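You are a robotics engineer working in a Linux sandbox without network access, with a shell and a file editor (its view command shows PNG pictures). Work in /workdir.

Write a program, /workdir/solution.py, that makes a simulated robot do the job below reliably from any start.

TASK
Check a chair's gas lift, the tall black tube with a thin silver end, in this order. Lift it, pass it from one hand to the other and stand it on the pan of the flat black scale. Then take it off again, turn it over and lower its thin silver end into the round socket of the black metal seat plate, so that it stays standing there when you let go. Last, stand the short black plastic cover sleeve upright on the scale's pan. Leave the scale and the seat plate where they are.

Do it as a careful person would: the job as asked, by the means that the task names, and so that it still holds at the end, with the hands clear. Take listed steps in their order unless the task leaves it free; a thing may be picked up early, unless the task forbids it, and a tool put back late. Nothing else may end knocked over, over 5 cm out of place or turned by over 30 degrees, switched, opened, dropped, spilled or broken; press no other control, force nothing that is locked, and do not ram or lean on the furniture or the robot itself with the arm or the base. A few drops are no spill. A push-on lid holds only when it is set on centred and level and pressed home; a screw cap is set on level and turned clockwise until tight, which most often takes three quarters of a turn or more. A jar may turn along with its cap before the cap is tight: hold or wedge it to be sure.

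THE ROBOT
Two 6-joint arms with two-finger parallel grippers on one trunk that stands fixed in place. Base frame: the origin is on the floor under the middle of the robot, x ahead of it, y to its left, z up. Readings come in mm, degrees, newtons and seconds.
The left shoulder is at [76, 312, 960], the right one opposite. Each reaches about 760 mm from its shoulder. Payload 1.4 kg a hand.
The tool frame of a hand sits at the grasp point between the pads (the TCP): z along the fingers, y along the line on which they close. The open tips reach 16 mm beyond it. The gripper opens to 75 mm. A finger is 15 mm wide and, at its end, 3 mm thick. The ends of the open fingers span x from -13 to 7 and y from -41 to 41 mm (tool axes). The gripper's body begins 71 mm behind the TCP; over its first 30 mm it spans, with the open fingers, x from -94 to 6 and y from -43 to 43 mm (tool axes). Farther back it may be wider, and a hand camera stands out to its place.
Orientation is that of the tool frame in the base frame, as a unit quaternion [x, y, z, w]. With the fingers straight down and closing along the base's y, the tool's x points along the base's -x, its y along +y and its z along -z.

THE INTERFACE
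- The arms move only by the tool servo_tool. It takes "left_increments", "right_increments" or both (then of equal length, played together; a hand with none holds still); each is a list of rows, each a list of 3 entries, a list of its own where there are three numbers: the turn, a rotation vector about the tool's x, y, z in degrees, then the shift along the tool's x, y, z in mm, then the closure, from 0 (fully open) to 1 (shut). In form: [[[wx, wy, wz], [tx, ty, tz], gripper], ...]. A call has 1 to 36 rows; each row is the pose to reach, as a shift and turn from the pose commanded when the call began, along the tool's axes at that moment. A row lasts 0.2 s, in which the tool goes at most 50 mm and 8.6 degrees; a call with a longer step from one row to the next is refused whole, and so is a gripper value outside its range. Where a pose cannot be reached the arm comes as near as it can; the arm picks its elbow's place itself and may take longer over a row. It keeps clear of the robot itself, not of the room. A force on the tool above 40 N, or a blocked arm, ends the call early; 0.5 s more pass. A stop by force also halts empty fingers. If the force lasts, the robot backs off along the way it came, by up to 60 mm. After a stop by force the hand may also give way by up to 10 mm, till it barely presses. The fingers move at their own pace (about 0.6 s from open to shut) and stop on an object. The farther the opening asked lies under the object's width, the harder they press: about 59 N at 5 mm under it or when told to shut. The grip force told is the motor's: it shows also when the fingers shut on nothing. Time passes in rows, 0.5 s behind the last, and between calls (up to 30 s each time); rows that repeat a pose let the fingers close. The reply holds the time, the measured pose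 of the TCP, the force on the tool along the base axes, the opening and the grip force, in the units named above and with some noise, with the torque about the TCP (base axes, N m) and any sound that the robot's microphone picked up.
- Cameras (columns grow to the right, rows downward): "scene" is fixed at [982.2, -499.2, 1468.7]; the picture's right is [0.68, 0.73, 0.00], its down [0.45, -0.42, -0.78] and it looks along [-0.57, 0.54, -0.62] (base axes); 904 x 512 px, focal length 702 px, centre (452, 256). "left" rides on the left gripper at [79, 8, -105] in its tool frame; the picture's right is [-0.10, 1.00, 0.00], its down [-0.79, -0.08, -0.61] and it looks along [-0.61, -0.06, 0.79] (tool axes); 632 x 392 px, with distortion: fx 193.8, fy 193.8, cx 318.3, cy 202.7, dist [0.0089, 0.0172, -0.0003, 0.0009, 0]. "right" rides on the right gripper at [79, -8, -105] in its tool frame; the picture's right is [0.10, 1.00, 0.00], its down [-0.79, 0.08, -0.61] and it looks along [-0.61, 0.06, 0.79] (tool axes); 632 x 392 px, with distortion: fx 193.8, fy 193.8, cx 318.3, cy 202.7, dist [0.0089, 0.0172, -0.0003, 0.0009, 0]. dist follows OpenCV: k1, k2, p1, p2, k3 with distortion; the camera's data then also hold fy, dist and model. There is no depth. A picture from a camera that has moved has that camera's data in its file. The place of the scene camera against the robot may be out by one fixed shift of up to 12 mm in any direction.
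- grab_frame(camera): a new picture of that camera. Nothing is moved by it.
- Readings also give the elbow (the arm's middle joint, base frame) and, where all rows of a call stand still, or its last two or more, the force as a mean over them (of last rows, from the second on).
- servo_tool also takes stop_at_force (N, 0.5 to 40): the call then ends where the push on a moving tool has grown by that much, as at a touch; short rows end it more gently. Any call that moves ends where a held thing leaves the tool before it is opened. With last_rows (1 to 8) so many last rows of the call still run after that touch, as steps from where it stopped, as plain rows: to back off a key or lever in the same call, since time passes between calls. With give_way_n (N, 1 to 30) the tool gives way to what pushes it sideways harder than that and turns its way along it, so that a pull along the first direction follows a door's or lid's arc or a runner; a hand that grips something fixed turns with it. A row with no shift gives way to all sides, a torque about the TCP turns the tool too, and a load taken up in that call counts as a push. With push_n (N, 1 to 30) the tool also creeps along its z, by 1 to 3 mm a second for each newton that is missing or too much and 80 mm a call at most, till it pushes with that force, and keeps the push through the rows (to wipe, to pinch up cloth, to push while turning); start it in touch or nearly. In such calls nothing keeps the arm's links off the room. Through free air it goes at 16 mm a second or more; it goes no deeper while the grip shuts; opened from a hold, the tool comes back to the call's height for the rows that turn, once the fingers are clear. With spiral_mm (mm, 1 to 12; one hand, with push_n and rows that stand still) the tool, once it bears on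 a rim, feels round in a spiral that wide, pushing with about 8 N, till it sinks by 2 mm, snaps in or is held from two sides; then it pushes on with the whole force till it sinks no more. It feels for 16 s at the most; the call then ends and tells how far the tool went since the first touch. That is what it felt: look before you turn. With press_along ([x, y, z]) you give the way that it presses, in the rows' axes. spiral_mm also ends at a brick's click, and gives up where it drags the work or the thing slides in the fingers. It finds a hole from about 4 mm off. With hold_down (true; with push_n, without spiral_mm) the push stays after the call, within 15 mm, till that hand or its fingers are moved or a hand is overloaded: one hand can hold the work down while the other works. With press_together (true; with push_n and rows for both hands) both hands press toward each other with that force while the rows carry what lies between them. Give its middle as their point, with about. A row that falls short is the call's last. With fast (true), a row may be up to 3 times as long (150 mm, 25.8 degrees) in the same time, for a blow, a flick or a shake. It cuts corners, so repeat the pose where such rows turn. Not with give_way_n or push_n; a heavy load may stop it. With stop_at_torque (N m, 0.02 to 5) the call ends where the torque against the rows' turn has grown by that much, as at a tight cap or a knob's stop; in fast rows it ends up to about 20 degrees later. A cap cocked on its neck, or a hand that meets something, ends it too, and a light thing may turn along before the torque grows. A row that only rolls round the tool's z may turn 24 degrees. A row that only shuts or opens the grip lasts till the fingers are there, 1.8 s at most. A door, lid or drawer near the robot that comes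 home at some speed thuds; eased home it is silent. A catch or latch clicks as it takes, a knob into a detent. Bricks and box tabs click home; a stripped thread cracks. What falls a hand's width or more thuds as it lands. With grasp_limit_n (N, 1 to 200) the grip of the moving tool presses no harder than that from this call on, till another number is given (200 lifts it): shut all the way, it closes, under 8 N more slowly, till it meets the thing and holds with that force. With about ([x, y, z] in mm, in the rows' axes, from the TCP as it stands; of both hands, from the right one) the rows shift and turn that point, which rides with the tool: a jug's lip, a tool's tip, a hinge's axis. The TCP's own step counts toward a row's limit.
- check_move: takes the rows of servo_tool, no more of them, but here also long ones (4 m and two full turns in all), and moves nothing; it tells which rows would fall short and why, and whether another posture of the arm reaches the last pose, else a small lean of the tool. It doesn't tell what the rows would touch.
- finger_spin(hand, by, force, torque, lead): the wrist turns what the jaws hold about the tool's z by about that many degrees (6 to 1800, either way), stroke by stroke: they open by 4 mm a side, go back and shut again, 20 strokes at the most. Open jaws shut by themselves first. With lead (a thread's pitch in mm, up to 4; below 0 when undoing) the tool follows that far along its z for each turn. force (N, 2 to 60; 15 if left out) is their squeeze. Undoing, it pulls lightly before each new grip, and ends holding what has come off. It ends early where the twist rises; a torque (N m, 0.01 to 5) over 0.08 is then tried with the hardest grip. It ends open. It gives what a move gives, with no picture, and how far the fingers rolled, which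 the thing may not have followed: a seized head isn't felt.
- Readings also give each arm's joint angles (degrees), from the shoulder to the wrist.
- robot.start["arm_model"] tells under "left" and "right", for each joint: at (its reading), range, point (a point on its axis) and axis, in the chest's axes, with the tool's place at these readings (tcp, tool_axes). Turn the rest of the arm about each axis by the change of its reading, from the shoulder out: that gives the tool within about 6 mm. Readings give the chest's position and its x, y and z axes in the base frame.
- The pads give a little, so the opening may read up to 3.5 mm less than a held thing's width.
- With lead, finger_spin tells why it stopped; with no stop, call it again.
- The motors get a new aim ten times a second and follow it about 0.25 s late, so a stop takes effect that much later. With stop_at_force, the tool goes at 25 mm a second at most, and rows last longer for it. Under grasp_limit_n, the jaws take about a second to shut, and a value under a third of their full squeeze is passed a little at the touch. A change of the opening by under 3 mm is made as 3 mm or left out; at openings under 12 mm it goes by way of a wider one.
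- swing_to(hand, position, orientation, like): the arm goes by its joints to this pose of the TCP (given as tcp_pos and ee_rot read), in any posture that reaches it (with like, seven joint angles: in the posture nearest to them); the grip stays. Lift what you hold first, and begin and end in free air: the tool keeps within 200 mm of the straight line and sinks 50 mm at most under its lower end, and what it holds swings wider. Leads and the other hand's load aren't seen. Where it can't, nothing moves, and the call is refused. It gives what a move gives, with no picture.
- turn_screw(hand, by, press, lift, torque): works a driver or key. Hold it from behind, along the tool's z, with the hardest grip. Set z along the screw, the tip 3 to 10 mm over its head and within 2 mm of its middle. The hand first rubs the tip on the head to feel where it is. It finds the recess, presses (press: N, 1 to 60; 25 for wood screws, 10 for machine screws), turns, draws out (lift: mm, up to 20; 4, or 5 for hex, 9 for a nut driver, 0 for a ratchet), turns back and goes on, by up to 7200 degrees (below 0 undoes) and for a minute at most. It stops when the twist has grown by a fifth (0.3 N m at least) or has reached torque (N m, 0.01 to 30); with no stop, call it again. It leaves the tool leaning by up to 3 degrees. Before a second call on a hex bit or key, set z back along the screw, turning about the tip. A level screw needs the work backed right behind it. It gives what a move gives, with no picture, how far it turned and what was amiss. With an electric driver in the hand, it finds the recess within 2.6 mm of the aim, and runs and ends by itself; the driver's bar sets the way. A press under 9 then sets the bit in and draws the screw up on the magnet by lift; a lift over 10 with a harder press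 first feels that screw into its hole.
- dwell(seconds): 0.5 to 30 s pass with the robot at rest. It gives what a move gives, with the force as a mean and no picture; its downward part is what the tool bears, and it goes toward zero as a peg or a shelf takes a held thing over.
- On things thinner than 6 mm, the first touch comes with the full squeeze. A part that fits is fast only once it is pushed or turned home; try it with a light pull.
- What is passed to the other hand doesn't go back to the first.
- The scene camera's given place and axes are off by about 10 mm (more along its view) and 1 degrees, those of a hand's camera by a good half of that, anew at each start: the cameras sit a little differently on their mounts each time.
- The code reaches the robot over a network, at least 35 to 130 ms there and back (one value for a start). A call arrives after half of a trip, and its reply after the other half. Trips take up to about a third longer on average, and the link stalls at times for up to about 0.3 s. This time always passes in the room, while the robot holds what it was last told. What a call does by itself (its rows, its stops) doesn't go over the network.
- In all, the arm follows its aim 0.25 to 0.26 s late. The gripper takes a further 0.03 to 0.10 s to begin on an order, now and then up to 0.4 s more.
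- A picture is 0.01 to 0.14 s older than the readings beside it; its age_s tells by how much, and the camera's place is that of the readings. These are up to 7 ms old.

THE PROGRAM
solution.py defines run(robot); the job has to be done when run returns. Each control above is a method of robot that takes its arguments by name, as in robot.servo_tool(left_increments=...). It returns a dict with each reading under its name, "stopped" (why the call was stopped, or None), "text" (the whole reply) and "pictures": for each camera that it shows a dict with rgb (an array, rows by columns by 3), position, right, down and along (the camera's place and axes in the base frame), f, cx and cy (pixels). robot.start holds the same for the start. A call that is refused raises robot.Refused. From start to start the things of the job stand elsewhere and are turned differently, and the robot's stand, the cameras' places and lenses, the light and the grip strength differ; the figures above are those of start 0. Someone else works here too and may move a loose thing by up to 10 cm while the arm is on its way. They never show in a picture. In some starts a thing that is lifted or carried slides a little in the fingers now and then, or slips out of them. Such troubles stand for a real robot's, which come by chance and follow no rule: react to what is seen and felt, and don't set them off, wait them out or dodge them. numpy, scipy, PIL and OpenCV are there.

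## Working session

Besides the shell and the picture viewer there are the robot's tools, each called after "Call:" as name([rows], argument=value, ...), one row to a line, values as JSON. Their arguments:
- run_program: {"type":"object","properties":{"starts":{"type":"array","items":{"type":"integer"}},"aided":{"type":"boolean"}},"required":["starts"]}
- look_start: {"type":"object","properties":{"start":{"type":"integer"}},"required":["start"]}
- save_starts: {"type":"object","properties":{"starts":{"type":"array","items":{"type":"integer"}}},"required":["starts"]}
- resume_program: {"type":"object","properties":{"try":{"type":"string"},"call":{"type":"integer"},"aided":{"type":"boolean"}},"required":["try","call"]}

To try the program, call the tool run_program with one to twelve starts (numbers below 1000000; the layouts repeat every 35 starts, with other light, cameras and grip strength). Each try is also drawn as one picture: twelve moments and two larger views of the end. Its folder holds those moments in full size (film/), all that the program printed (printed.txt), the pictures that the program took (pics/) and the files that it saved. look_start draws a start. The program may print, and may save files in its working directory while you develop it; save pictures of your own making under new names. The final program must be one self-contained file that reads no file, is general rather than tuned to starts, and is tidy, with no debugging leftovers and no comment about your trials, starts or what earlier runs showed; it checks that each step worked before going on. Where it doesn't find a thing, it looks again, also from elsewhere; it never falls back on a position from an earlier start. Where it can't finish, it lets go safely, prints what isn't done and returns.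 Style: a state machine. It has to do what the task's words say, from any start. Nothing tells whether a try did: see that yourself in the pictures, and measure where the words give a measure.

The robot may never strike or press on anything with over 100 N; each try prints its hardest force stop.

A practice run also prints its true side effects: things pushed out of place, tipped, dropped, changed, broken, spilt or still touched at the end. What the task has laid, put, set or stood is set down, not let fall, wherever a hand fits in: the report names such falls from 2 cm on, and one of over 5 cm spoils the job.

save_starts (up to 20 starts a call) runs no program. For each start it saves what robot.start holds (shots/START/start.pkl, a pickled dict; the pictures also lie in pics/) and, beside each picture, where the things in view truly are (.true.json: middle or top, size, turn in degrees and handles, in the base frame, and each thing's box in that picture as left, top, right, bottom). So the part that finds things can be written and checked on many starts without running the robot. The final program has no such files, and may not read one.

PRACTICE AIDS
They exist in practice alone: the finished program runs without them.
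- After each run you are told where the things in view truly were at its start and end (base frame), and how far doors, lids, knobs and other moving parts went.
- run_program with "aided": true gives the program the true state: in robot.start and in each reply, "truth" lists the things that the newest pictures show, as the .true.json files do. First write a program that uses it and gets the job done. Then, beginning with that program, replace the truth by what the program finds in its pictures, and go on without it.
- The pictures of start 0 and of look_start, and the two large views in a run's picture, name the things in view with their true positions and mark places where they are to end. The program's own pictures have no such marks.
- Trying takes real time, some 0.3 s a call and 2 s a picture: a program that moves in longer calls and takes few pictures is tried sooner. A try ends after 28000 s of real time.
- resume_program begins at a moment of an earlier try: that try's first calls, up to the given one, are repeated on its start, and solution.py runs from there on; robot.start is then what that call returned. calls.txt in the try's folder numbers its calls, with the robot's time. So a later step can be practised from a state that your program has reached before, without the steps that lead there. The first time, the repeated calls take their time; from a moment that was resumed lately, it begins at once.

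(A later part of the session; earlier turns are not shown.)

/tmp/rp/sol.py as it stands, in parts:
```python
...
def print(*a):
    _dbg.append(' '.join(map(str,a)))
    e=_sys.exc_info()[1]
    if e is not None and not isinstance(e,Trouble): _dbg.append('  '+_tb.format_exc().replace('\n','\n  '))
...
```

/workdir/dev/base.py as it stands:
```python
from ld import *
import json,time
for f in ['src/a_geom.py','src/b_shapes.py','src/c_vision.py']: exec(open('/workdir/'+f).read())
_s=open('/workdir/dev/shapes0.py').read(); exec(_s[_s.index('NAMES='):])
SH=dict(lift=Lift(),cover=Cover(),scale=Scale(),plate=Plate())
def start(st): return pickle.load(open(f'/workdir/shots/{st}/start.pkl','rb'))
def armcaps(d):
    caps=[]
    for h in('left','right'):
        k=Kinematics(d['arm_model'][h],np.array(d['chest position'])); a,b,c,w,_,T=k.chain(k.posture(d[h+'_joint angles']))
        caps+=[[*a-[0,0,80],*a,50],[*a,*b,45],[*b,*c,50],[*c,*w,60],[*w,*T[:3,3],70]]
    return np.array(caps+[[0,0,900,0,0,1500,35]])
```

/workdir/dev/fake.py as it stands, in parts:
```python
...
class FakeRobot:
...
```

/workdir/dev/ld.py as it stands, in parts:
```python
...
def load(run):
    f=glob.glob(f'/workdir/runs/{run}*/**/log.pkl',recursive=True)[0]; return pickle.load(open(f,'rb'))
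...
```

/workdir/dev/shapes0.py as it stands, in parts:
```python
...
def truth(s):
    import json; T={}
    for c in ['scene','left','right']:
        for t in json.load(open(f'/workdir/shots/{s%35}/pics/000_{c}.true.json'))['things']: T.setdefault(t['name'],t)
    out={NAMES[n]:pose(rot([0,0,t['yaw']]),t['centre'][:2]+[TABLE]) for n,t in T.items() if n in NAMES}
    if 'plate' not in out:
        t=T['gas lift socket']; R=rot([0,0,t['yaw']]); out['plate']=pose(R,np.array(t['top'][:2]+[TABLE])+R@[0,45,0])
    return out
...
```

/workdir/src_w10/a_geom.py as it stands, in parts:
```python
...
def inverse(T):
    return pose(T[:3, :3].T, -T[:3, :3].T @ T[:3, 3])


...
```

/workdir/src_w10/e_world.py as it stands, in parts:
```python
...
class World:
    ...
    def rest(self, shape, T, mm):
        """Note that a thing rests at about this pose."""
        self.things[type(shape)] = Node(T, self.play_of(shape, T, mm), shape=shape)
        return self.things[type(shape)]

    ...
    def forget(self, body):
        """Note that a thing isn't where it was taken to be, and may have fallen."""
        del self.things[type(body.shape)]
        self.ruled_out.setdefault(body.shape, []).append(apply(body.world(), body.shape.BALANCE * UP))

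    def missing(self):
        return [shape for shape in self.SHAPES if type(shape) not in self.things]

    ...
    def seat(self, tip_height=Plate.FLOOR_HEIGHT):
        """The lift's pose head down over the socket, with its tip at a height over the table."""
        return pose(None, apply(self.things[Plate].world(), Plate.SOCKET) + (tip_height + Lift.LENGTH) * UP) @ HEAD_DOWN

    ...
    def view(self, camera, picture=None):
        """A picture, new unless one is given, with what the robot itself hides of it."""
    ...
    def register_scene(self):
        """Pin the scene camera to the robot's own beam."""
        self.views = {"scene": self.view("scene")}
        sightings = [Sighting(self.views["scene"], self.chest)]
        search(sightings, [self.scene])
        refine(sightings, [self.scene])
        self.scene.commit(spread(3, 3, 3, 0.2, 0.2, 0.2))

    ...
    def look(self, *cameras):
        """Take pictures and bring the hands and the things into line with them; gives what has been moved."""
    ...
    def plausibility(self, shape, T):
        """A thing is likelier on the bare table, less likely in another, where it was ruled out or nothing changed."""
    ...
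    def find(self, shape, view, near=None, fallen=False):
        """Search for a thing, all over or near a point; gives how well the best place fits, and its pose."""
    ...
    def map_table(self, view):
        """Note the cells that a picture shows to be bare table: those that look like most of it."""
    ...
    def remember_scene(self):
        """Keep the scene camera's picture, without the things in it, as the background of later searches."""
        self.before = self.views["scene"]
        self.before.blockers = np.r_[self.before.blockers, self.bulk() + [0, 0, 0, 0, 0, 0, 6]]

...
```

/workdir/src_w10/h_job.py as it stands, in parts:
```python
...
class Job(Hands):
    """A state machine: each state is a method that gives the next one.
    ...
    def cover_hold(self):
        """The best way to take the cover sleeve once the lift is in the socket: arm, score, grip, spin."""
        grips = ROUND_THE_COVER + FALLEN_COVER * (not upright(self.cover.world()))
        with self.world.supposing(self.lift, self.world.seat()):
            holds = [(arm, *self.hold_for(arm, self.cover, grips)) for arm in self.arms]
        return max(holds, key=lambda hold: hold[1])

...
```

View /workdir/runs/037_start234/film.png

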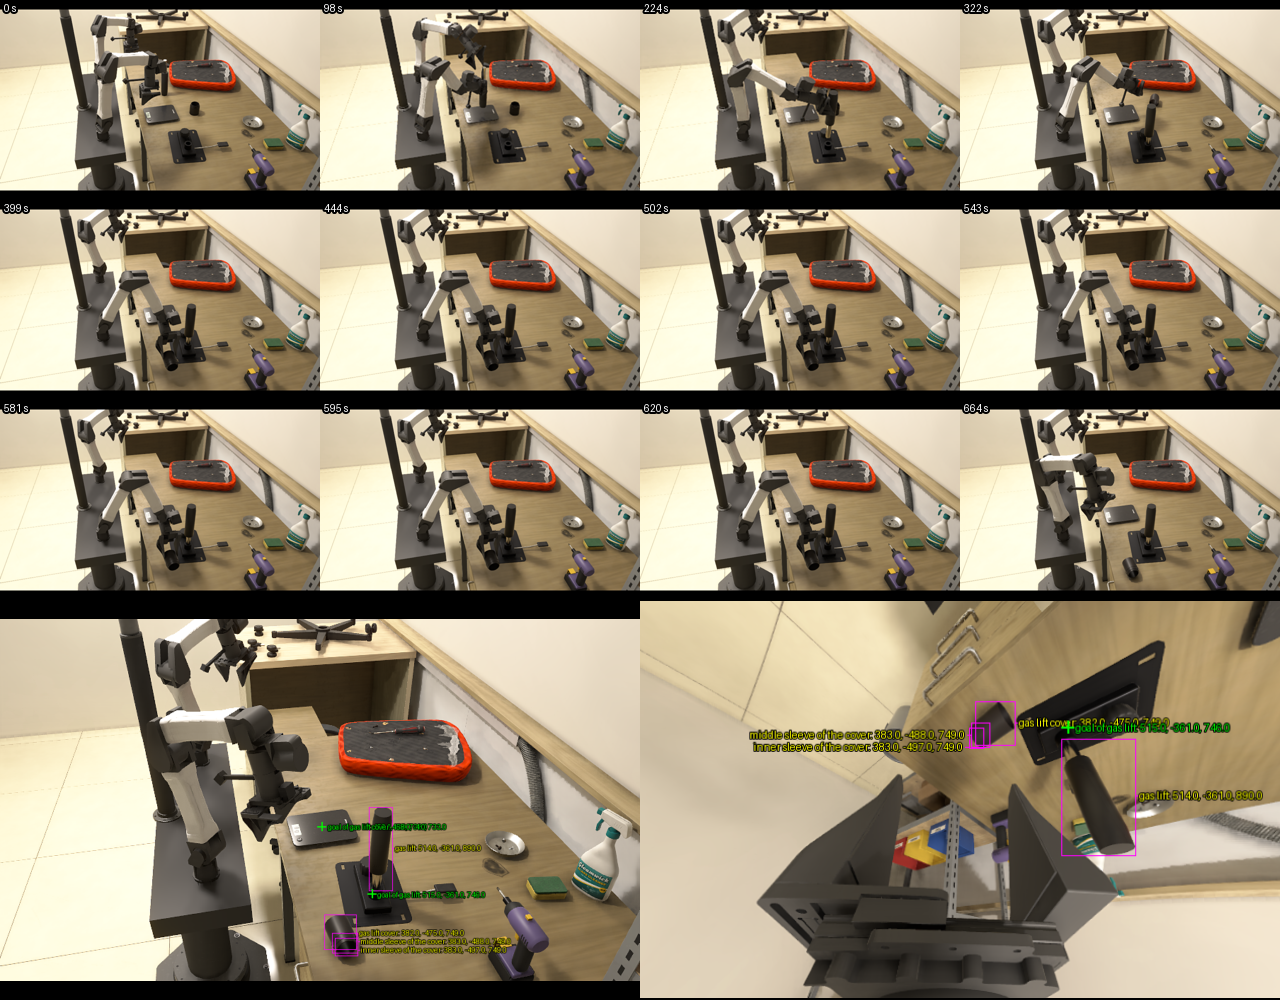

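```bash
cd /workdir; sed -n '160,226p' runs/037_start234/calls.txt | cut -c1-200 | tr '\n' ';'; ls runs/037_start234/pics | grep png | tail -150 | head -90 | tr '\n' ' '; cat dev/res.sh; cat dev/replay.py | head -60; cat dev/rec.py
```

```text
160 309.5 s grab_frame;161 314.1 s servo_tool;162 316.1 s servo_tool;163 318.3 s servo_tool;164 322.1 s servo_tool;165 322.1 s grab_frame;166 322.3 s grab_frame;167 322.6 s grab_frame;168 322.8 s grab_frame;169 322.9 s grab_frame;170 323.0 s grab_frame;171 328.7 s grab_frame;172 328.9 s grab_frame;173 329.0 s grab_frame;174 335.5 s servo_tool;175 335.6 s grab_frame;176 335.7 s grab_frame;177 339.1 s servo_tool;178 339.2 s grab_frame;179 339.3 s grab_frame;180 342.9 s servo_tool;181 343.1 s grab_frame;182 343.2 s grab_frame;183 346.5 s servo_tool;184 346.6 s grab_frame;185 346.9 s grab_frame;186 349.8 s servo_tool;187 352.2 s servo_tool;188 355.8 s servo_tool;189 355.9 s grab_frame;190 356.0 s grab_frame;191 370.5 s servo_tool;192 378.3 s servo_tool;193 381.7 s servo_tool;194 381.8 s grab_frame;195 381.9 s grab_frame;196 386.1 s servo_tool;197 386.1 s grab_frame;198 386.3 s grab_frame;199 391.5 s servo_tool;200 393.5 s servo_tool;201 394.3 s swing_to;202 397.7 s servo_tool;203 397.8 s grab_frame;204 397.9 s grab_frame;205 398.0 s grab_frame;206 398.9 s grab_frame;207 399.0 s grab_frame;208 399.1 s grab_frame;209 412.3 s servo_tool;210 413.1 s swing_to;211 413.2 s grab_frame;212 413.3 s grab_frame;213 413.4 s grab_frame;214 414.3 s grab_frame;215 414.4 s grab_frame;216 414.5 s grab_frame;217 427.2 s servo_tool;218 428.0 s swing_to;219 428.1 s grab_frame;220 428.2 s grab_frame;221 428.3 s grab_frame;222 429.3 s grab_frame;223 429.4 s grab_frame;224 429.5 s grab_frame;225 442.0 s servo_tool;226 442.8 s swing_to;132_right.png 137_scene.png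 138_right.png 139_left.png 142_scene.png 143_left.png 144_right.png 146_scene.png 147_left.png 148_right.png 152_scene.png 153_left.png 154_right.png 157_scene.png 158_right.png 163_scene.png 164_right.png 166_scene.png 167_right.png 169_scene.png 170_right.png 172_scene.png 173_right.png 177_scene.png 178_right.png 183_scene.png 184_left.png 185_right.png 186_scene.png 187_left.png 188_right.png 189_scene.png 190_left.png 191_right.png 193_scene.png 194_right.png 196_scene.png 197_right.png 199_scene.png 200_right.png 202_scene.png 203_right.png 207_scene.png 208_right.png 213_scene.png 214_right.png 216_scene.png 217_right.png 222_scene.png 223_left.png 224_right.png 225_scene.png 226_left.png 227_right.png 230_scene.png 231_left.png 232_right.png 233_scene.png 234_left.png 235_right.png 238_scene.png 239_left.png 240_right.png 241_scene.png 242_left.png 243_right.png 246_scene.png 247_left.png 248_right.png 249_scene.png 250_left.png 251_right.png 254_scene.png 255_left.png 256_right.png 257_scene.png 258_left.png 259_right.png 262_scene.png 263_left.png 264_right.png 265_scene.png 266_left.png 267_right.png 270_scene.png 271_left.png 272_right.png 273_scene.png 274_left.png 275_right.png # res.sh RUN N [extra.py]: dev build that answers the first N calls from a run's log
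cd /workdir; echo "import pickle as _pk; _log=_pk.load(open('/workdir/runs/$1/log.pkl','rb')); _N=$2" > /tmp/head.py; sh dev/mk.sh /tmp/head.py dev/pre.py $3
"""replay(run): runs the current sources against the logged replies; returns the job at the point of divergence/end"""
from base import *
import sys,os,traceback
class End(Exception): pass
class Replay:
    class Refused(Exception): pass
    def __init__(s,log,stop=None): s.all=log; s.start=log[0][2]; s.log=[log[0]]; s.stop=stop or len(log)
    def __getattr__(s,name):
        def g(**k):
            while name!='grab_frame' and len(s.log)<len(s.all) and s.all[len(s.log)][0]=='grab_frame': s.log.append(s.all[len(s.log)])
            i=len(s.log)
            if i>=min(len(s.all),s.stop): raise End(f'end at {i}')
            if s.all[i][0]!=name or (name=='grab_frame' and s.all[i][1]!=k): raise End(f'diverged at {i}: {name} vs {s.all[i][0]}')
            s.log.append(s.all[i]); return s.all[i][2]
        return g
def replay(run,stop=None,own=True,hooks=False):
    d=glob.glob(f'/workdir/runs/{run}*')[0]
    src=open(d+'/solution.py').read() if own else open('/workdir/solution.py').read()
    if not hooks: src=src[:src.index('# ---- development hooks')]
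    G={}; os.makedirs('/tmp/rp',exist_ok=True); os.chdir('/tmp/rp'); open('/tmp/rp/sol.py','w').write(src); exec(compile(src,'/tmp/rp/sol.py','exec'),G)
    r=Replay(load(run),stop); J=G['Job'](r); loc=[]
    try: J.run()
    except Exception as e:
        print('replay:',repr(e)); loc=[f.f_locals for f,_ in traceback.walk_tb(e.__traceback__)]
    return J,G,loc

# ---- development recorder
import pickle as _pk, time as _tm
class Recorder:
    def __init__(s, robot):
        s._r = robot; s.start = robot.start; s.Refused = robot.Refused; s.log = [('start', {}, s._slim(robot.start), None)]; s.tag=None
    def _slim(s, out):
        o = {k: v for k, v in out.items() if k != 'pictures'}
        o['pictures'] = {}
        for c, p in dict(out.get('pictures') or {}).items():
            o['pictures'][c] = dict(p)
        return o
    def __getattr__(s, name):
        f = getattr(s._r, name)
        def g(*a, **k):
            t=_tm.time(); out = f(*a, **k)
            o = s._slim(out); o['real']=_tm.time()-t
            s.log.append((name, k, o, s.tag))
            return out
        return g
    def save(s, name='log.pkl'):
        _pk.dump(s.log, open(name, 'wb'))
```

View /tmp/ends.png

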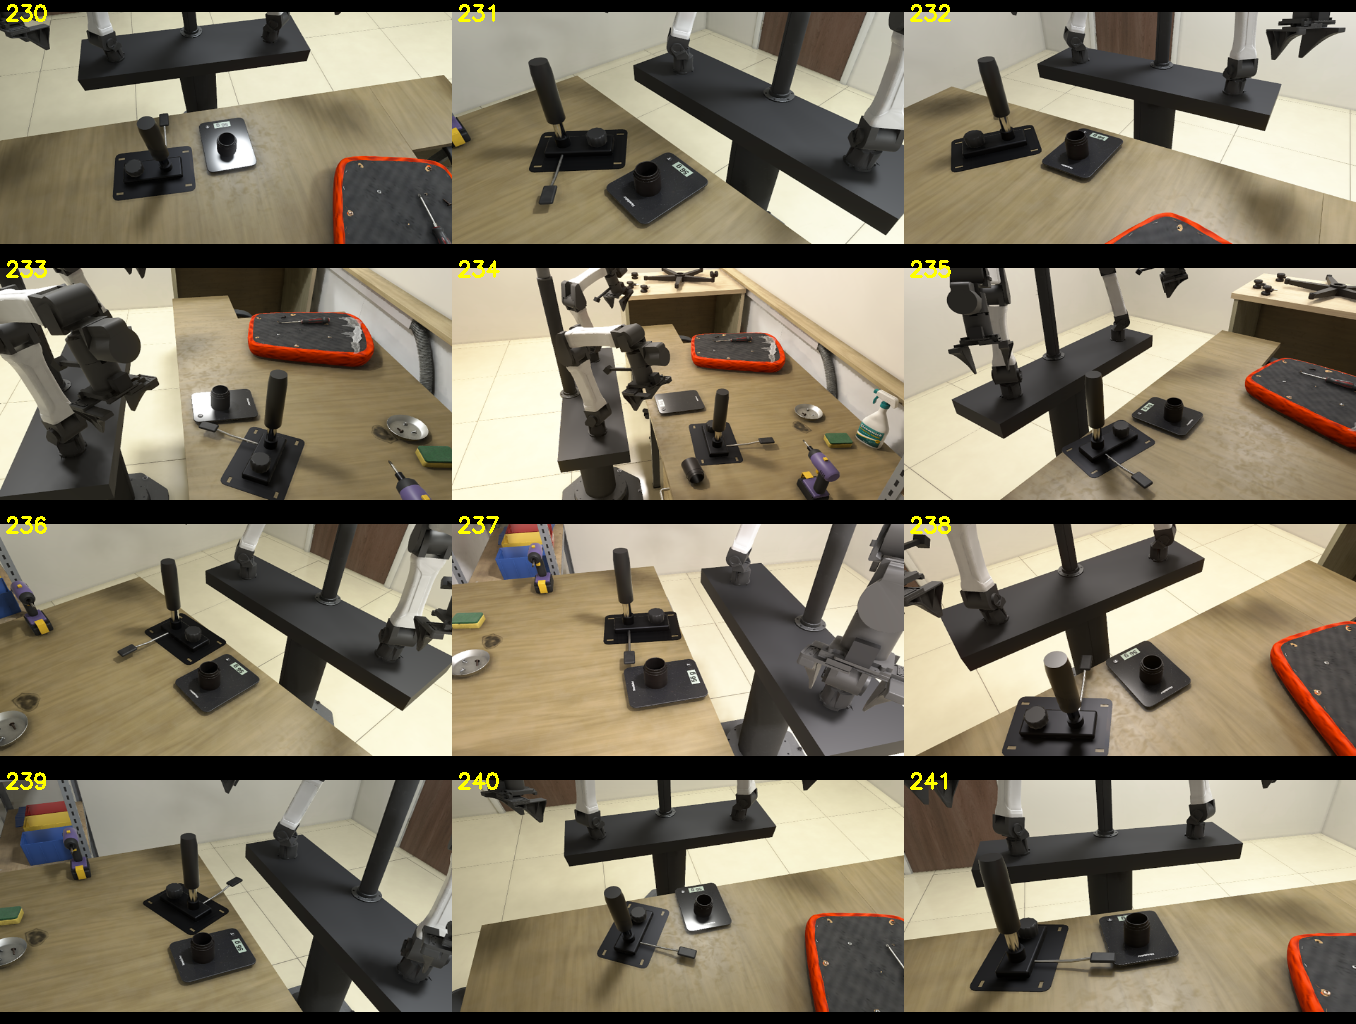

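```bash
cd /workdir; cat > dev/mont.py <<'E'
import sys,cv2,numpy as np,glob
run=sys.argv[1]; names=sys.argv[2:]
ims=[]
for n in names:
    f=glob.glob(f'/workdir/runs/{run}/pics/{n}_*.png')[0]
    im=cv2.resize(cv2.imread(f),(480,290),interpolation=cv2.INTER_AREA)
    cv2.putText(im,f.split('/')[-1][:-4],(3,16),0,0.6,(0,255,255),2); ims.append(im)
while len(ims)%3: ims.append(0*ims[0])
cv2.imwrite('/tmp/m.png',np.vstack([np.hstack(ims[i:i+3]) for i in range(0,len(ims),3)]))
E
python3 dev/mont.py 037_start234 178 183 185 193 197 203 207 208 213 214 216 217 222 224 225
```

```text
(no output)
```

View /tmp/m.png

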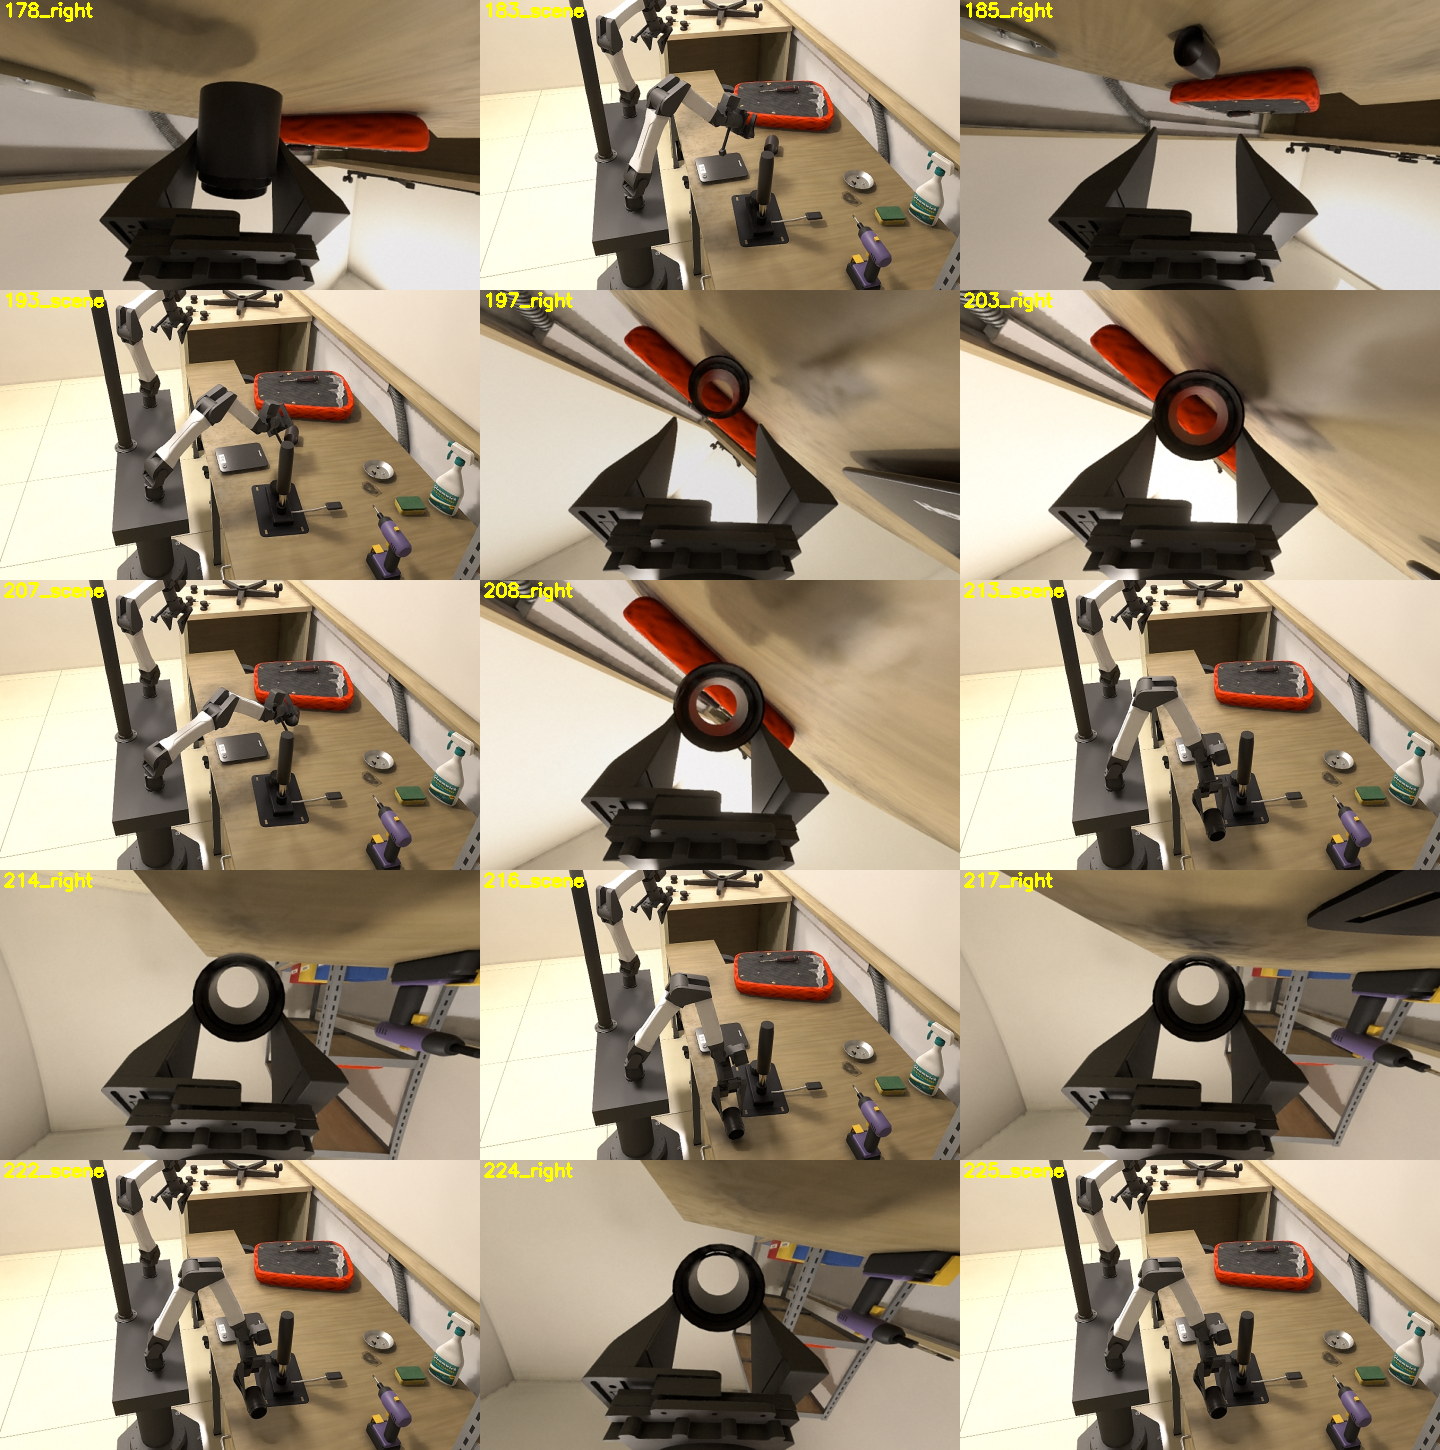

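```bash
cd /workdir; ls runs/037_start233/pics | grep png | tail -130 | sed 's/.png//' | tr '\n' ' '; echo; tail -130 runs/037_start233/calls.txt | grep -v grab | tr '\n' ';'
```

```text
159_right 164_scene 165_right 167_scene 168_right 170_scene 171_right 173_scene 174_right 179_scene 180_left 181_right 182_scene 183_left 184_right 189_scene 190_left 191_right 194_scene 195_left 196_right 199_scene 200_left 201_right 202_scene 203_left 204_right 207_scene 208_right 210_scene 211_right 212_scene 213_right 214_scene 215_right 218_scene 219_left 220_right 221_scene 222_left 223_right 226_scene 227_left 228_right 231_scene 232_left 233_right 236_scene 237_left 238_right 241_scene 242_left 243_right 246_scene 247_left 248_right 251_scene 252_left 253_right 256_scene 257_left 258_right 261_scene 262_left 263_right 264_scene 265_left 266_right 268_scene 269_right 271_scene 272_right 274_scene 275_right 277_scene 278_right 282_scene 283_right 286_scene 287_right 288_left 290_scene 291_right 292_left 294_scene 295_left 296_right 301_scene 302_right 306_scene 307_right 308_left 312_scene 313_left 314_right 316_scene 317_left 318_right 320_scene 321_left 322_right 324_scene 325_left 326_right 330_scene 331_left 332_right 335_scene 336_right 339_scene 340_left 342_scene 343_left 345_scene 346_left 348_scene 349_left 353_scene 354_left 356_scene 357_left 359_scene 360_left 363_scene 364_left 367_scene 368_left 371_scene 372_left 373_right 
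226 506.5 s servo_tool;227 511.7 s servo_tool;231 523.4 s servo_tool;232 528.6 s servo_tool;236 539.9 s servo_tool;237 543.3 s servo_tool;241 552.1 s servo_tool;242 555.8 s servo_tool;249 575.8 s servo_tool;252 579.9 s servo_tool;255 584.0 s servo_tool;258 588.2 s servo_tool;261 590.9 s servo_tool;262 593.3 s servo_tool;263 597.1 s servo_tool;266 608.0 s servo_tool;267 615.5 s servo_tool;271 620.9 s servo_tool;275 626.3 s servo_tool;279 635.6 s servo_tool;280 642.1 s servo_tool;281 646.1 s servo_tool;282 651.0 s servo_tool;285 659.5 s servo_tool;286 667.4 s servo_tool;287 668.4 s servo_tool;291 675.1 s servo_tool;292 680.6 s servo_tool;293 686.0 s servo_tool;297 693.0 s servo_tool;301 700.1 s servo_tool;305 707.3 s servo_tool;309 712.1 s servo_tool;310 714.5 s servo_tool;311 717.7 s servo_tool;315 721.4 s servo_tool;316 725.2 s servo_tool;319 735.1 s servo_tool;320 741.2 s servo_tool;323 748.4 s servo_tool;326 753.3 s servo_tool;329 757.7 s servo_tool;332 761.7 s servo_tool;333 764.1 s servo_tool;334 767.8 s servo_tool;337 775.8 s servo_tool;340 780.8 s servo_tool;343 786.0 s servo_tool;344 788.4 s servo_tool;347 792.6 s servo_tool;348 796.4 s servo_tool;351 806.8 s servo_tool;352 809.2 s servo_tool;
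```

View /workdir/runs/037_start233/film.png

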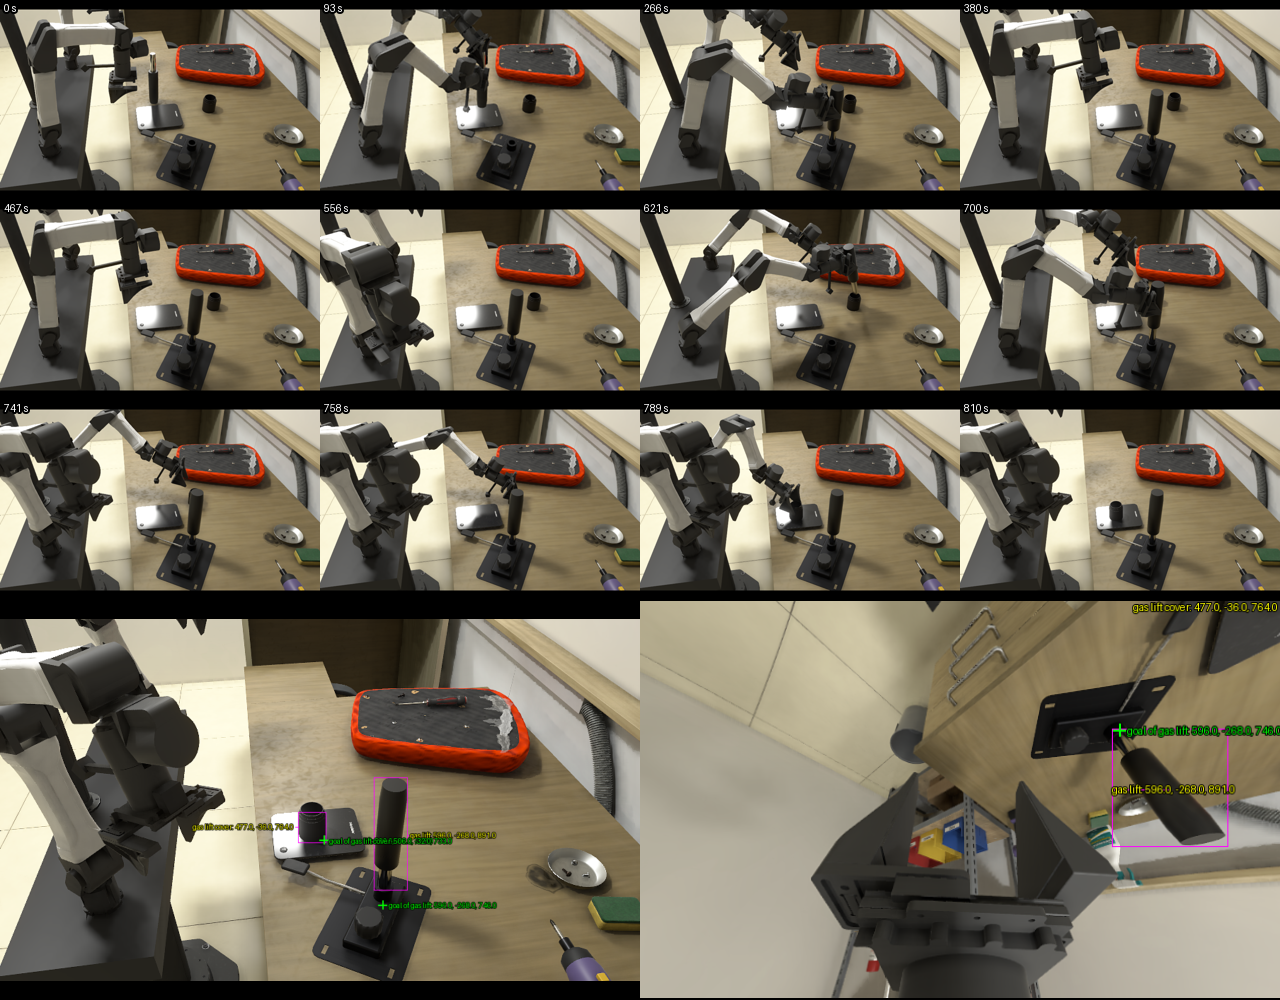

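```bash
cd /workdir; python3 dev/mont.py 037_start233 164 165 168 170 171 173 174 179 181 207 208 211
```

```text
(no output)
```

View /tmp/m.png

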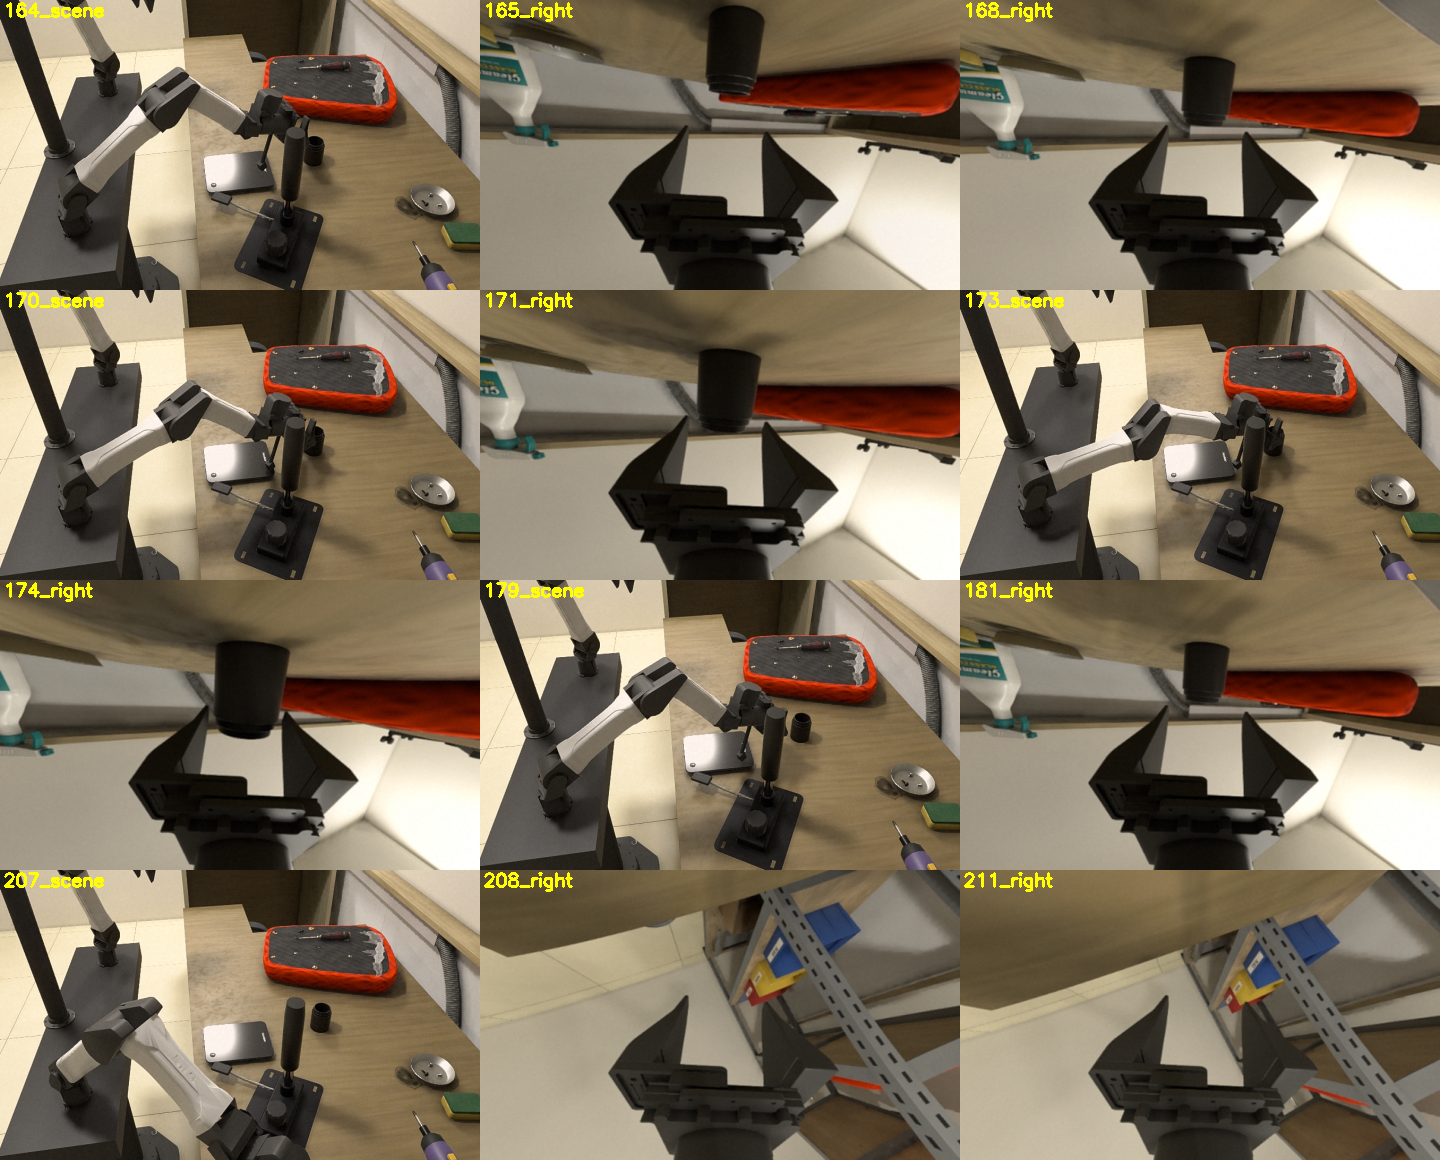

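Call:
save_starts(starts=[233,234])

```text
shots/233: start.pkl, pics/000_scene.true.json, pics/000_right.true.json, pics/000_left.true.json
shots/234: start.pkl, pics/000_scene.true.json, pics/000_right.true.json, pics/000_left.true.json
```

```bash
cd /workdir; cat dev/base.py | head -40; cat dev/fake.py | head -90; cat runs/037_start233/pics/181_right.json; ls runs/037_start233/pics | head -30 | tr '\n' ' '; cat dev/sub.py
```

```text
from ld import *
import json,time
for f in ['src/a_geom.py','src/b_shapes.py','src/c_vision.py']: exec(open('/workdir/'+f).read())
_s=open('/workdir/dev/shapes0.py').read(); exec(_s[_s.index('NAMES='):])
SH=dict(lift=Lift(),cover=Cover(),scale=Scale(),plate=Plate())
def start(st): return pickle.load(open(f'/workdir/shots/{st}/start.pkl','rb'))
def armcaps(d):
    caps=[]
    for h in('left','right'):
        k=Kinematics(d['arm_model'][h],np.array(d['chest position'])); a,b,c,w,_,T=k.chain(k.posture(d[h+'_joint angles']))
        caps+=[[*a-[0,0,80],*a,50],[*a,*b,45],[*b,*c,50],[*c,*w,60],[*w,*T[:3,3],70]]
    return np.array(caps+[[0,0,900,0,0,1500,35]])
"""A kinematic stand-in for the robot, to exercise planning and the state machine without pictures."""
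from base import *
import sys,io
for f in sorted(glob.glob('/workdir/src/[d-h]_*.py')): exec(open(f).read())
def play(commands,**o):
    for a,c in commands.items():
        a.aim=c[-1]; q=a.aim.copy()
        for _ in range(3): q=a.aim-(a.command(q)-q)
        a.q=q; a.place_hand()
        if a.load is not None:
            W=a.W; T=a.load.world(); sh=a.load.shape
            if T[2,2]<-.7: low=W.tip()[2]-31
            else: P,pt=levelled(sh,T); low=pt[2]-(0 if upright(T) else sh.RADIUS)-TABLE-18*(W.beside(Scale,pt[None])[0]<0)
            if low<0: a.q=a.posture_for(raised(a.hand.world(),-low))[0]; a.place_hand()
        a.gap=75 if not a.closure else a.want; a.squeeze=30
class FakeRobot:
    class Refused(Exception): pass
    def __init__(s,st): s.start=start(st)
def fake(st,edit=None,verbose=False):
    J=Job(FakeRobot(st)); W=J.world; T=truth(st)
    if edit: edit(T)
    for k in T: W.rest(SH[k],T[k],.5)
    log=[]
    for a in J.arms: a.W=W; a.learn=lambda *x:None; a.law[:,1:3]=1e-3; a.sample_view=W.view(a.name,J.robot.start['pictures'][a.name])
    W.views={c:W.view(c,J.robot.start['pictures'][c]) for c in ('scene','right','left')}
    W.look=lambda *c:[]; W.swap_ends=lambda:False; W.confirms=lambda *a:True; W.shown=lambda *a:1
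    def chart():
        c=W.cells; ok=(c[:,0]>270)&(c[:,0]<900)&(c[:,1]>-750)&(c[:,1]<350)&(W.beside(Scale,c)>10)&(W.beside(Plate,c)>15)&~((c[:,0]>720)&(c[:,1]<-550))
        W.bare=ok.reshape(W.bare.shape); W.bare_room=room_in(W.bare); W.known_room=room_in(W.bare|((W.off_flats(c)<30)|(capsule_distance(np.c_[c,c,0*c[:,0]],W.bulk())<35)).reshape(W.bare.shape)); return J.decide
    J.chart=chart; W.map_table=lambda v:None; J.survey=J.decide
    co=J.close_on
    def close_on(arm,body,grip,spin):
        arm.want=2*(14 if inverse(grip)[2,3]>191 else body.shape.RADIUS); co(arm,body,grip,spin)
        G=inverse(grip); log.append(f'{arm.name[0]}:{G[2,3]:.0f}/{-np.degrees(np.arcsin(G[2,2])):.0f}/{G[0,3]:.0f} e{ease_of(arm,arm.q):.0f}')
    J.close_on=close_on
    fc=J.fetch_cover
    def fetch_cover():
        p=J.cover.world()[:2,3].copy(); a=J.holder; o=fc(); d=J.cover.world()[:2,3]-p
        if d.any(): log.append(f"FETCH {d.round()} lean {angle_between(J.lift.world()[:3,2],UP):.0f}")
        return o
    J.fetch_cover=fetch_cover
    lg=J.let_go
    def let_go(arm,T,mm): log.append(f'@{T[0,3]:.0f},{T[1,3]:.0f} e{ease_of(arm,arm.q):.0f}'+(f' c{np.linalg.norm(apply(inverse(W.things[Scale].world()),T[:3,3])[:2]-[0,18]):.0f}' if abs(T[2,3]-733)<1 else '')); return lg(arm,T,mm)
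    J.let_go=let_go
    state=J.decide; t0=time.time(); n=0
    while state is not None and n<40:
        n+=1
        if verbose and state.__name__!='decide': log.append(state.__name__)
        try: state=state()
        except Trouble as e: log.append(f'TROUBLE {state.__name__} {e}'); break
    return J,' | '.join(log)+f' {time.time()-t0:.0f}s'
if __name__=='__main__':
    for st in map(int,sys.argv[1:]): print(st,fake(st)[1],flush=True)
{"position": [570.5, -92.2, 774.2], "right": [-0.4403, 0.8841, -0.157], "down": [-0.3871, -0.0291, 0.9216], "along": [0.8102, 0.4665, 0.355], "f": 193.8, "cx": 318.3, "cy": 202.7, "fy": 193.8, "dist": [0.0089, 0.0172, -0.0003, 0.0009, 0], "model": "radial", "age_s": 0.118}000_left.json 000_left.png 000_right.json 000_right.png 000_scene.json 000_scene.png 001_scene.json 001_scene.png 002_scene.json 002_scene.png 005_right.json 005_right.png 006_scene.json 006_scene.png 007_left.json 007_left.png 008_right.json 008_right.png 009_scene.json 009_scene.png 010_left.json 010_left.png 011_right.json 011_right.png 012_scene.json 012_scene.png 013_left.json 013_left.png 014_right.json 014_right.png def sub(f,a,b,n=1):
    f='/workdir/src/'+f if '/' not in f else f
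    s=open(f).read(); assert s.count(a)>=1,(f,a); open(f,'w').write(s.replace(a,b) if n==0 else s.replace(a,b,n))
```

```bash
cd /workdir/dev; cat > t40.py <<'E'
from fake import *
def pic(run,n):
    f=glob.glob(f'/workdir/runs/{run}/pics/{n:03d}_*.png')[0]; p=json.load(open(f[:-3]+'json')); p['rgb']=cv2.imread(f)[...,::-1].copy(); return p
J=Job(FakeRobot(233)); W=J.world; R='037_start233'
cur=[None]
J.robot.grab_frame=lambda camera:{'pictures':{camera:cur[0] or J.robot.start['pictures'][camera]}}
W.register_scene()
for sh in W.missing():
    f,T=W.find(sh,W.views['scene']); print(sh.name,round(f,2),T[:3,3].round()); W.rest(sh,T,6)
W.look(); W.remember_scene(); W.map_table(W.views['scene'])
W.rest(W.things[Lift].shape,W.seat(),1); cov=W.things[Cover]; W.forget(cov)
for n in (179,189,199,207):
    cur[0]=pic(R,n); W.views={'scene':W.view('scene')}; v=W.views['scene']
    f,T=W.find(cov.shape,v); print(n,'best',round(f,2),T[:3,3].round(),round(W.plausibility(cov.shape,T),2))
    pl=W.plausibility; W.plausibility=lambda *a:0
    f,T=W.find(cov.shape,v); W.plausibility=pl; print('   raw',round(f,2),T[:3,3].round(),round(W.plausibility(cov.shape,T),2))
    f,T=W.find(cov.shape,v,fallen=True); print('   fallen',round(f,2),T[:3,3].round(),round(W.plausibility(cov.shape,T),2))
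E
python3 t40.py
```

```text
seat plate 0.85 [ 572. -308.  715.]
scale 0.37 [491. -30. 715.]
gas lift 0.71 [484. 108. 715.]
cover sleeve 0.74 [759.   1. 715.]
179 best 0.49 [787.  14. 715.] -0.24
   raw 0.73 [787.  14. 715.] -0.24
   fallen 0.31 [537.  65. 748.] -0.03
189 best 0.51 [707.  58. 715.] 0.15
   raw 0.73 [787.  14. 715.] -0.24
   fallen 0.51 [719. 101. 748.] 0.15
199 best 0.51 [707.  58. 715.] 0.15
   raw 0.73 [787.  14. 715.] -0.24
   fallen 0.51 [719. 101. 748.] 0.15
207 best 0.49 [707.  58. 715.] 0.15
   raw 0.73 [787.  14. 715.] -0.24
   fallen 0.51 [719. 101. 748.] 0.15
```

```bash
cd /workdir/dev; cat > t41.py <<'E'
from fake import *
for st in map(int,sys.argv[1:]):
    J=Job(FakeRobot(st)); W=J.world; T=truth(st)
    for k in T: W.rest(SH[k],T[k],.5)
    for a in J.arms: a.W=W
    arm,score,grip,spin=J.cover_hold()
    G=None if grip is None else inverse(grip)
    print(st,T['cover'][:2,3].round(),arm.name,round(score,1),None if G is None else f'h{G[2,3]:.0f} dip{-np.degrees(np.arcsin(G[2,2])):.0f} depth{G[0,3]:.0f}',flush=True)
E
ls ../shots | sort -n | tr '\n' ' '; python3 t41.py 233 234 $(seq 0 34); grep -h "hold\|grip r\|grip l" ../runs/036_start2{12,13,14,15,16}/dbg.txt | tail -30 | cut -c1-100
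```

```text
0 1 2 3 4 5 6 7 8 9 10 11 12 13 14 15 16 17 18 19 20 21 22 23 24 25 26 27 28 29 30 31 32 33 34 58 100 101 102 103 104 105 106 107 108 109 110 111 112 113 114 115 116 117 118 233 234 233 [758.  -1.] left -26.6 h64 dip18 depth-15
234 [674. -26.] right -3.2 h51 dip26 depth3
0 [800. 103.] left -36.1 h64 dip18 depth-23
1 [678. -24.] left -6.0 h51 dip26 depth3
2 [759. -28.] right -21.3 h60 dip21 depth-15
3 [610. 151.] left -0.9 h34 dip45 depth3
4 [693.  29.] left -4.2 h51 dip26 depth3
5 [633.  58.] left -0.7 h34 dip45 depth3
6 [761.  47.] left -19.8 h60 dip21 depth-15
7 [ 760. -120.] right -12.6 h51 dip26 depth-15
8 [665. -61.] left -7.7 h51 dip26 depth-4
9 [759. -15.] left -inf None
10 [696.  37.] left -3.9 h51 dip26 depth3
11 [730. -67.] right -23.8 h60 dip21 depth-15
12 [727.  43.] left -14.2 h51 dip26 depth-15
13 [788. 121.] left -22.9 h60 dip21 depth-15
14 [725. -87.] right -6.1 h60 dip21 depth3
15 [705. 258.] left -2.0 h40 dip34 depth3
16 [720.  35.] left -10.7 h51 dip26 depth3
17 [729.  -3.] left -18.0 h60 dip21 depth-15
18 [ 684. -155.] right -2.1 h40 dip34 depth3
19 [ 799. -155.] right -25.7 h60 dip21 depth-15
20 [721.  30.] left -11.4 h60 dip21 depth3
21 [611. -28.] right -0.8 h34 dip45 depth3
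22 [745.  20.] left -17.6 h60 dip21 depth-15
23 [758.  -1.] left -26.7 h64 dip18 depth-15
24 [674. -26.] right -3.3 h51 dip26 depth3
25 [663.  42.] left -3.3 h40 dip34 depth3
26 [734.  36.] left -12.8 h51 dip26 depth-15
27 [586.  -2.] left -0.9 h34 dip45 depth3
28 [625.  42.] left -0.8 h34 dip45 depth3
29 [ 658. -124.] right -10.8 h34 dip45 depth-15
30 [741.  50.] left -13.3 h51 dip26 depth-15
31 [641.  33.] left -2.0 h40 dip34 depth3
32 [608. -72.] right -0.8 h34 dip45 depth3
33 [ 682. -125.] right -10.4 h51 dip26 depth-15
34 [678. -81.] right -2.1 h40 dip34 depth3
  84 grip r 1.0 49.5
  100 grip r 0.0 74.5
  hold right -2.1 [-2.0 -0.0 112.0] dip -18
  114 grip r 1.0 49.1
  hold left -0.9 [3.0 0.0 34.0] dip 45
  hold right -7.9 [3.0 0.0 51.0] dip 26
  153 grip r 0.0 74.9
  hold left -0.5 [3.0 0.0 34.0] dip 45
  hold right -8.8 [3.0 0.0 51.0] dip 26
  170 grip l 1.0 67.1
  185 grip l 0.0 74.9
  hold left -0.7 [6.0 0.0 235.0] dip 40
  33 grip l 1.0 27.4
  54 grip r 1.0 49.4
  56 grip l 0.0 74.9
  72 grip r 0.0 74.9
  hold right -0.2 [-2.0 0.0 128.0] dip 18
  86 grip r 1.0 49.4
  103 grip r 0.0 74.9
  hold right -7.3 [-9.0 0.0 112.0] dip -11
  117 grip r 1.0 49.4
  hold left -26.8 [-15.0 0.0 64.5] dip 18
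  hold right -36.7 [-23.0 0.0 64.5] dip 18
  hold left -17.5 [3.0 0.0 64.5] dip 18
  hold right -4.0 [3.0 0.0 51.0] dip 26
  168 grip r 0.0 74.9
  hold left -16.7 [3.0 0.0 60.0] dip 21
  hold right -4.5 [3.0 0.0 51.0] dip 26
  187 grip r 1.0 66.9
  202 grip r 0.0 74.9
```

```bash
cd /workdir/dev; python3 fake.py 233 23 9 11 2 13 19 0; python3 mont.py 037_start233 $(ls ../runs/037_start233/pics | grep scene.png | cut -c1-3 | awk '$1>=100 && $1<=150' | head -12)
```

```text
233 l:235/40/6 e35 | r:128/18/-2 e40 | @508,-31 e37 c0 | r:128/18/-2 e37 | @340,-190 e41 | r:112/-18/-2 e42 | FETCH [-68.  33.] lean 168 | @596,-268 e39 | l:51/26/3 e15 | @508,-31 e35 c0 14s
23 l:235/40/6 e35 | r:128/18/-2 e40 | @508,-31 e37 c0 | r:128/18/-2 e37 | @472,-494 e20 | r:112/-18/-2 e22 | FETCH [-68.  13.] lean 168 | @596,-268 e39 | l:51/26/-4 e15 | @508,-31 e36 c0 15s
9 l:235/40/6 e32 | r:128/18/-2 e32 | @542,-10 e37 c0 | r:128/18/-2 e37 | @492,-494 e18 | r:112/-18/-2 e19 | FETCH [-69.  47.] lean 168 | @435,-271 e22 | l:51/26/3 e15 | @542,-10 e33 c0 16s
11 l:235/40/6 e42 | r:128/18/-2 e37 | @493,40 e38 c0 | r:128/18/-2 e38 | @371,-660 e22 | r:112/-18/-2 e18 | FETCH [-60.   9.] lean 177 | @416,-256 e19 | r:51/26/3 e18 | @493,40 e35 c0 16s
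2 l:235/40/6 e34 | r:128/18/-2 e42 | @458,11 e35 c0 | r:128/18/-2 e35 | @492,-474 e21 | r:112/-18/-2 e20 | FETCH [-49. -40.] lean 168 | @478,-269 e27 | r:51/26/3 e14 | @458,19 e38 c8 17s
13 l:235/40/6 e40 | r:128/18/-2 e33 | @540,40 e34 c0 | r:128/18/-2 e34 | @469,-376 e30 | r:112/-18/-2 e28 | FETCH [-58.  41.] lean 150 | @514,-145 e41 | l:51/26/3 e15 | @540,40 e36 c0 16s
19 l:235/40/6 e31 | r:128/18/-2 e39 | @508,-123 e32 c0 | r:128/18/-2 e32 | @360,-536 e25 | r:112/-18/-2 e32 | FETCH [-59. -53.] lean 168 | @567,-411 e41 | r:40/34/-10 e13 | @508,-123 e42 c0 17s
0 l:235/40/6 e43 | r:128/18/-2 e39 | @472,40 e39 c0 | r:128/18/-2 e39 | @492,-494 e18 | r:112/-11/-2 e20 | FETCH [-70.  59.] lean 153 | @401,-254 e15 | l:51/26/3 e15 | @472,40 e34 c0 19s
```

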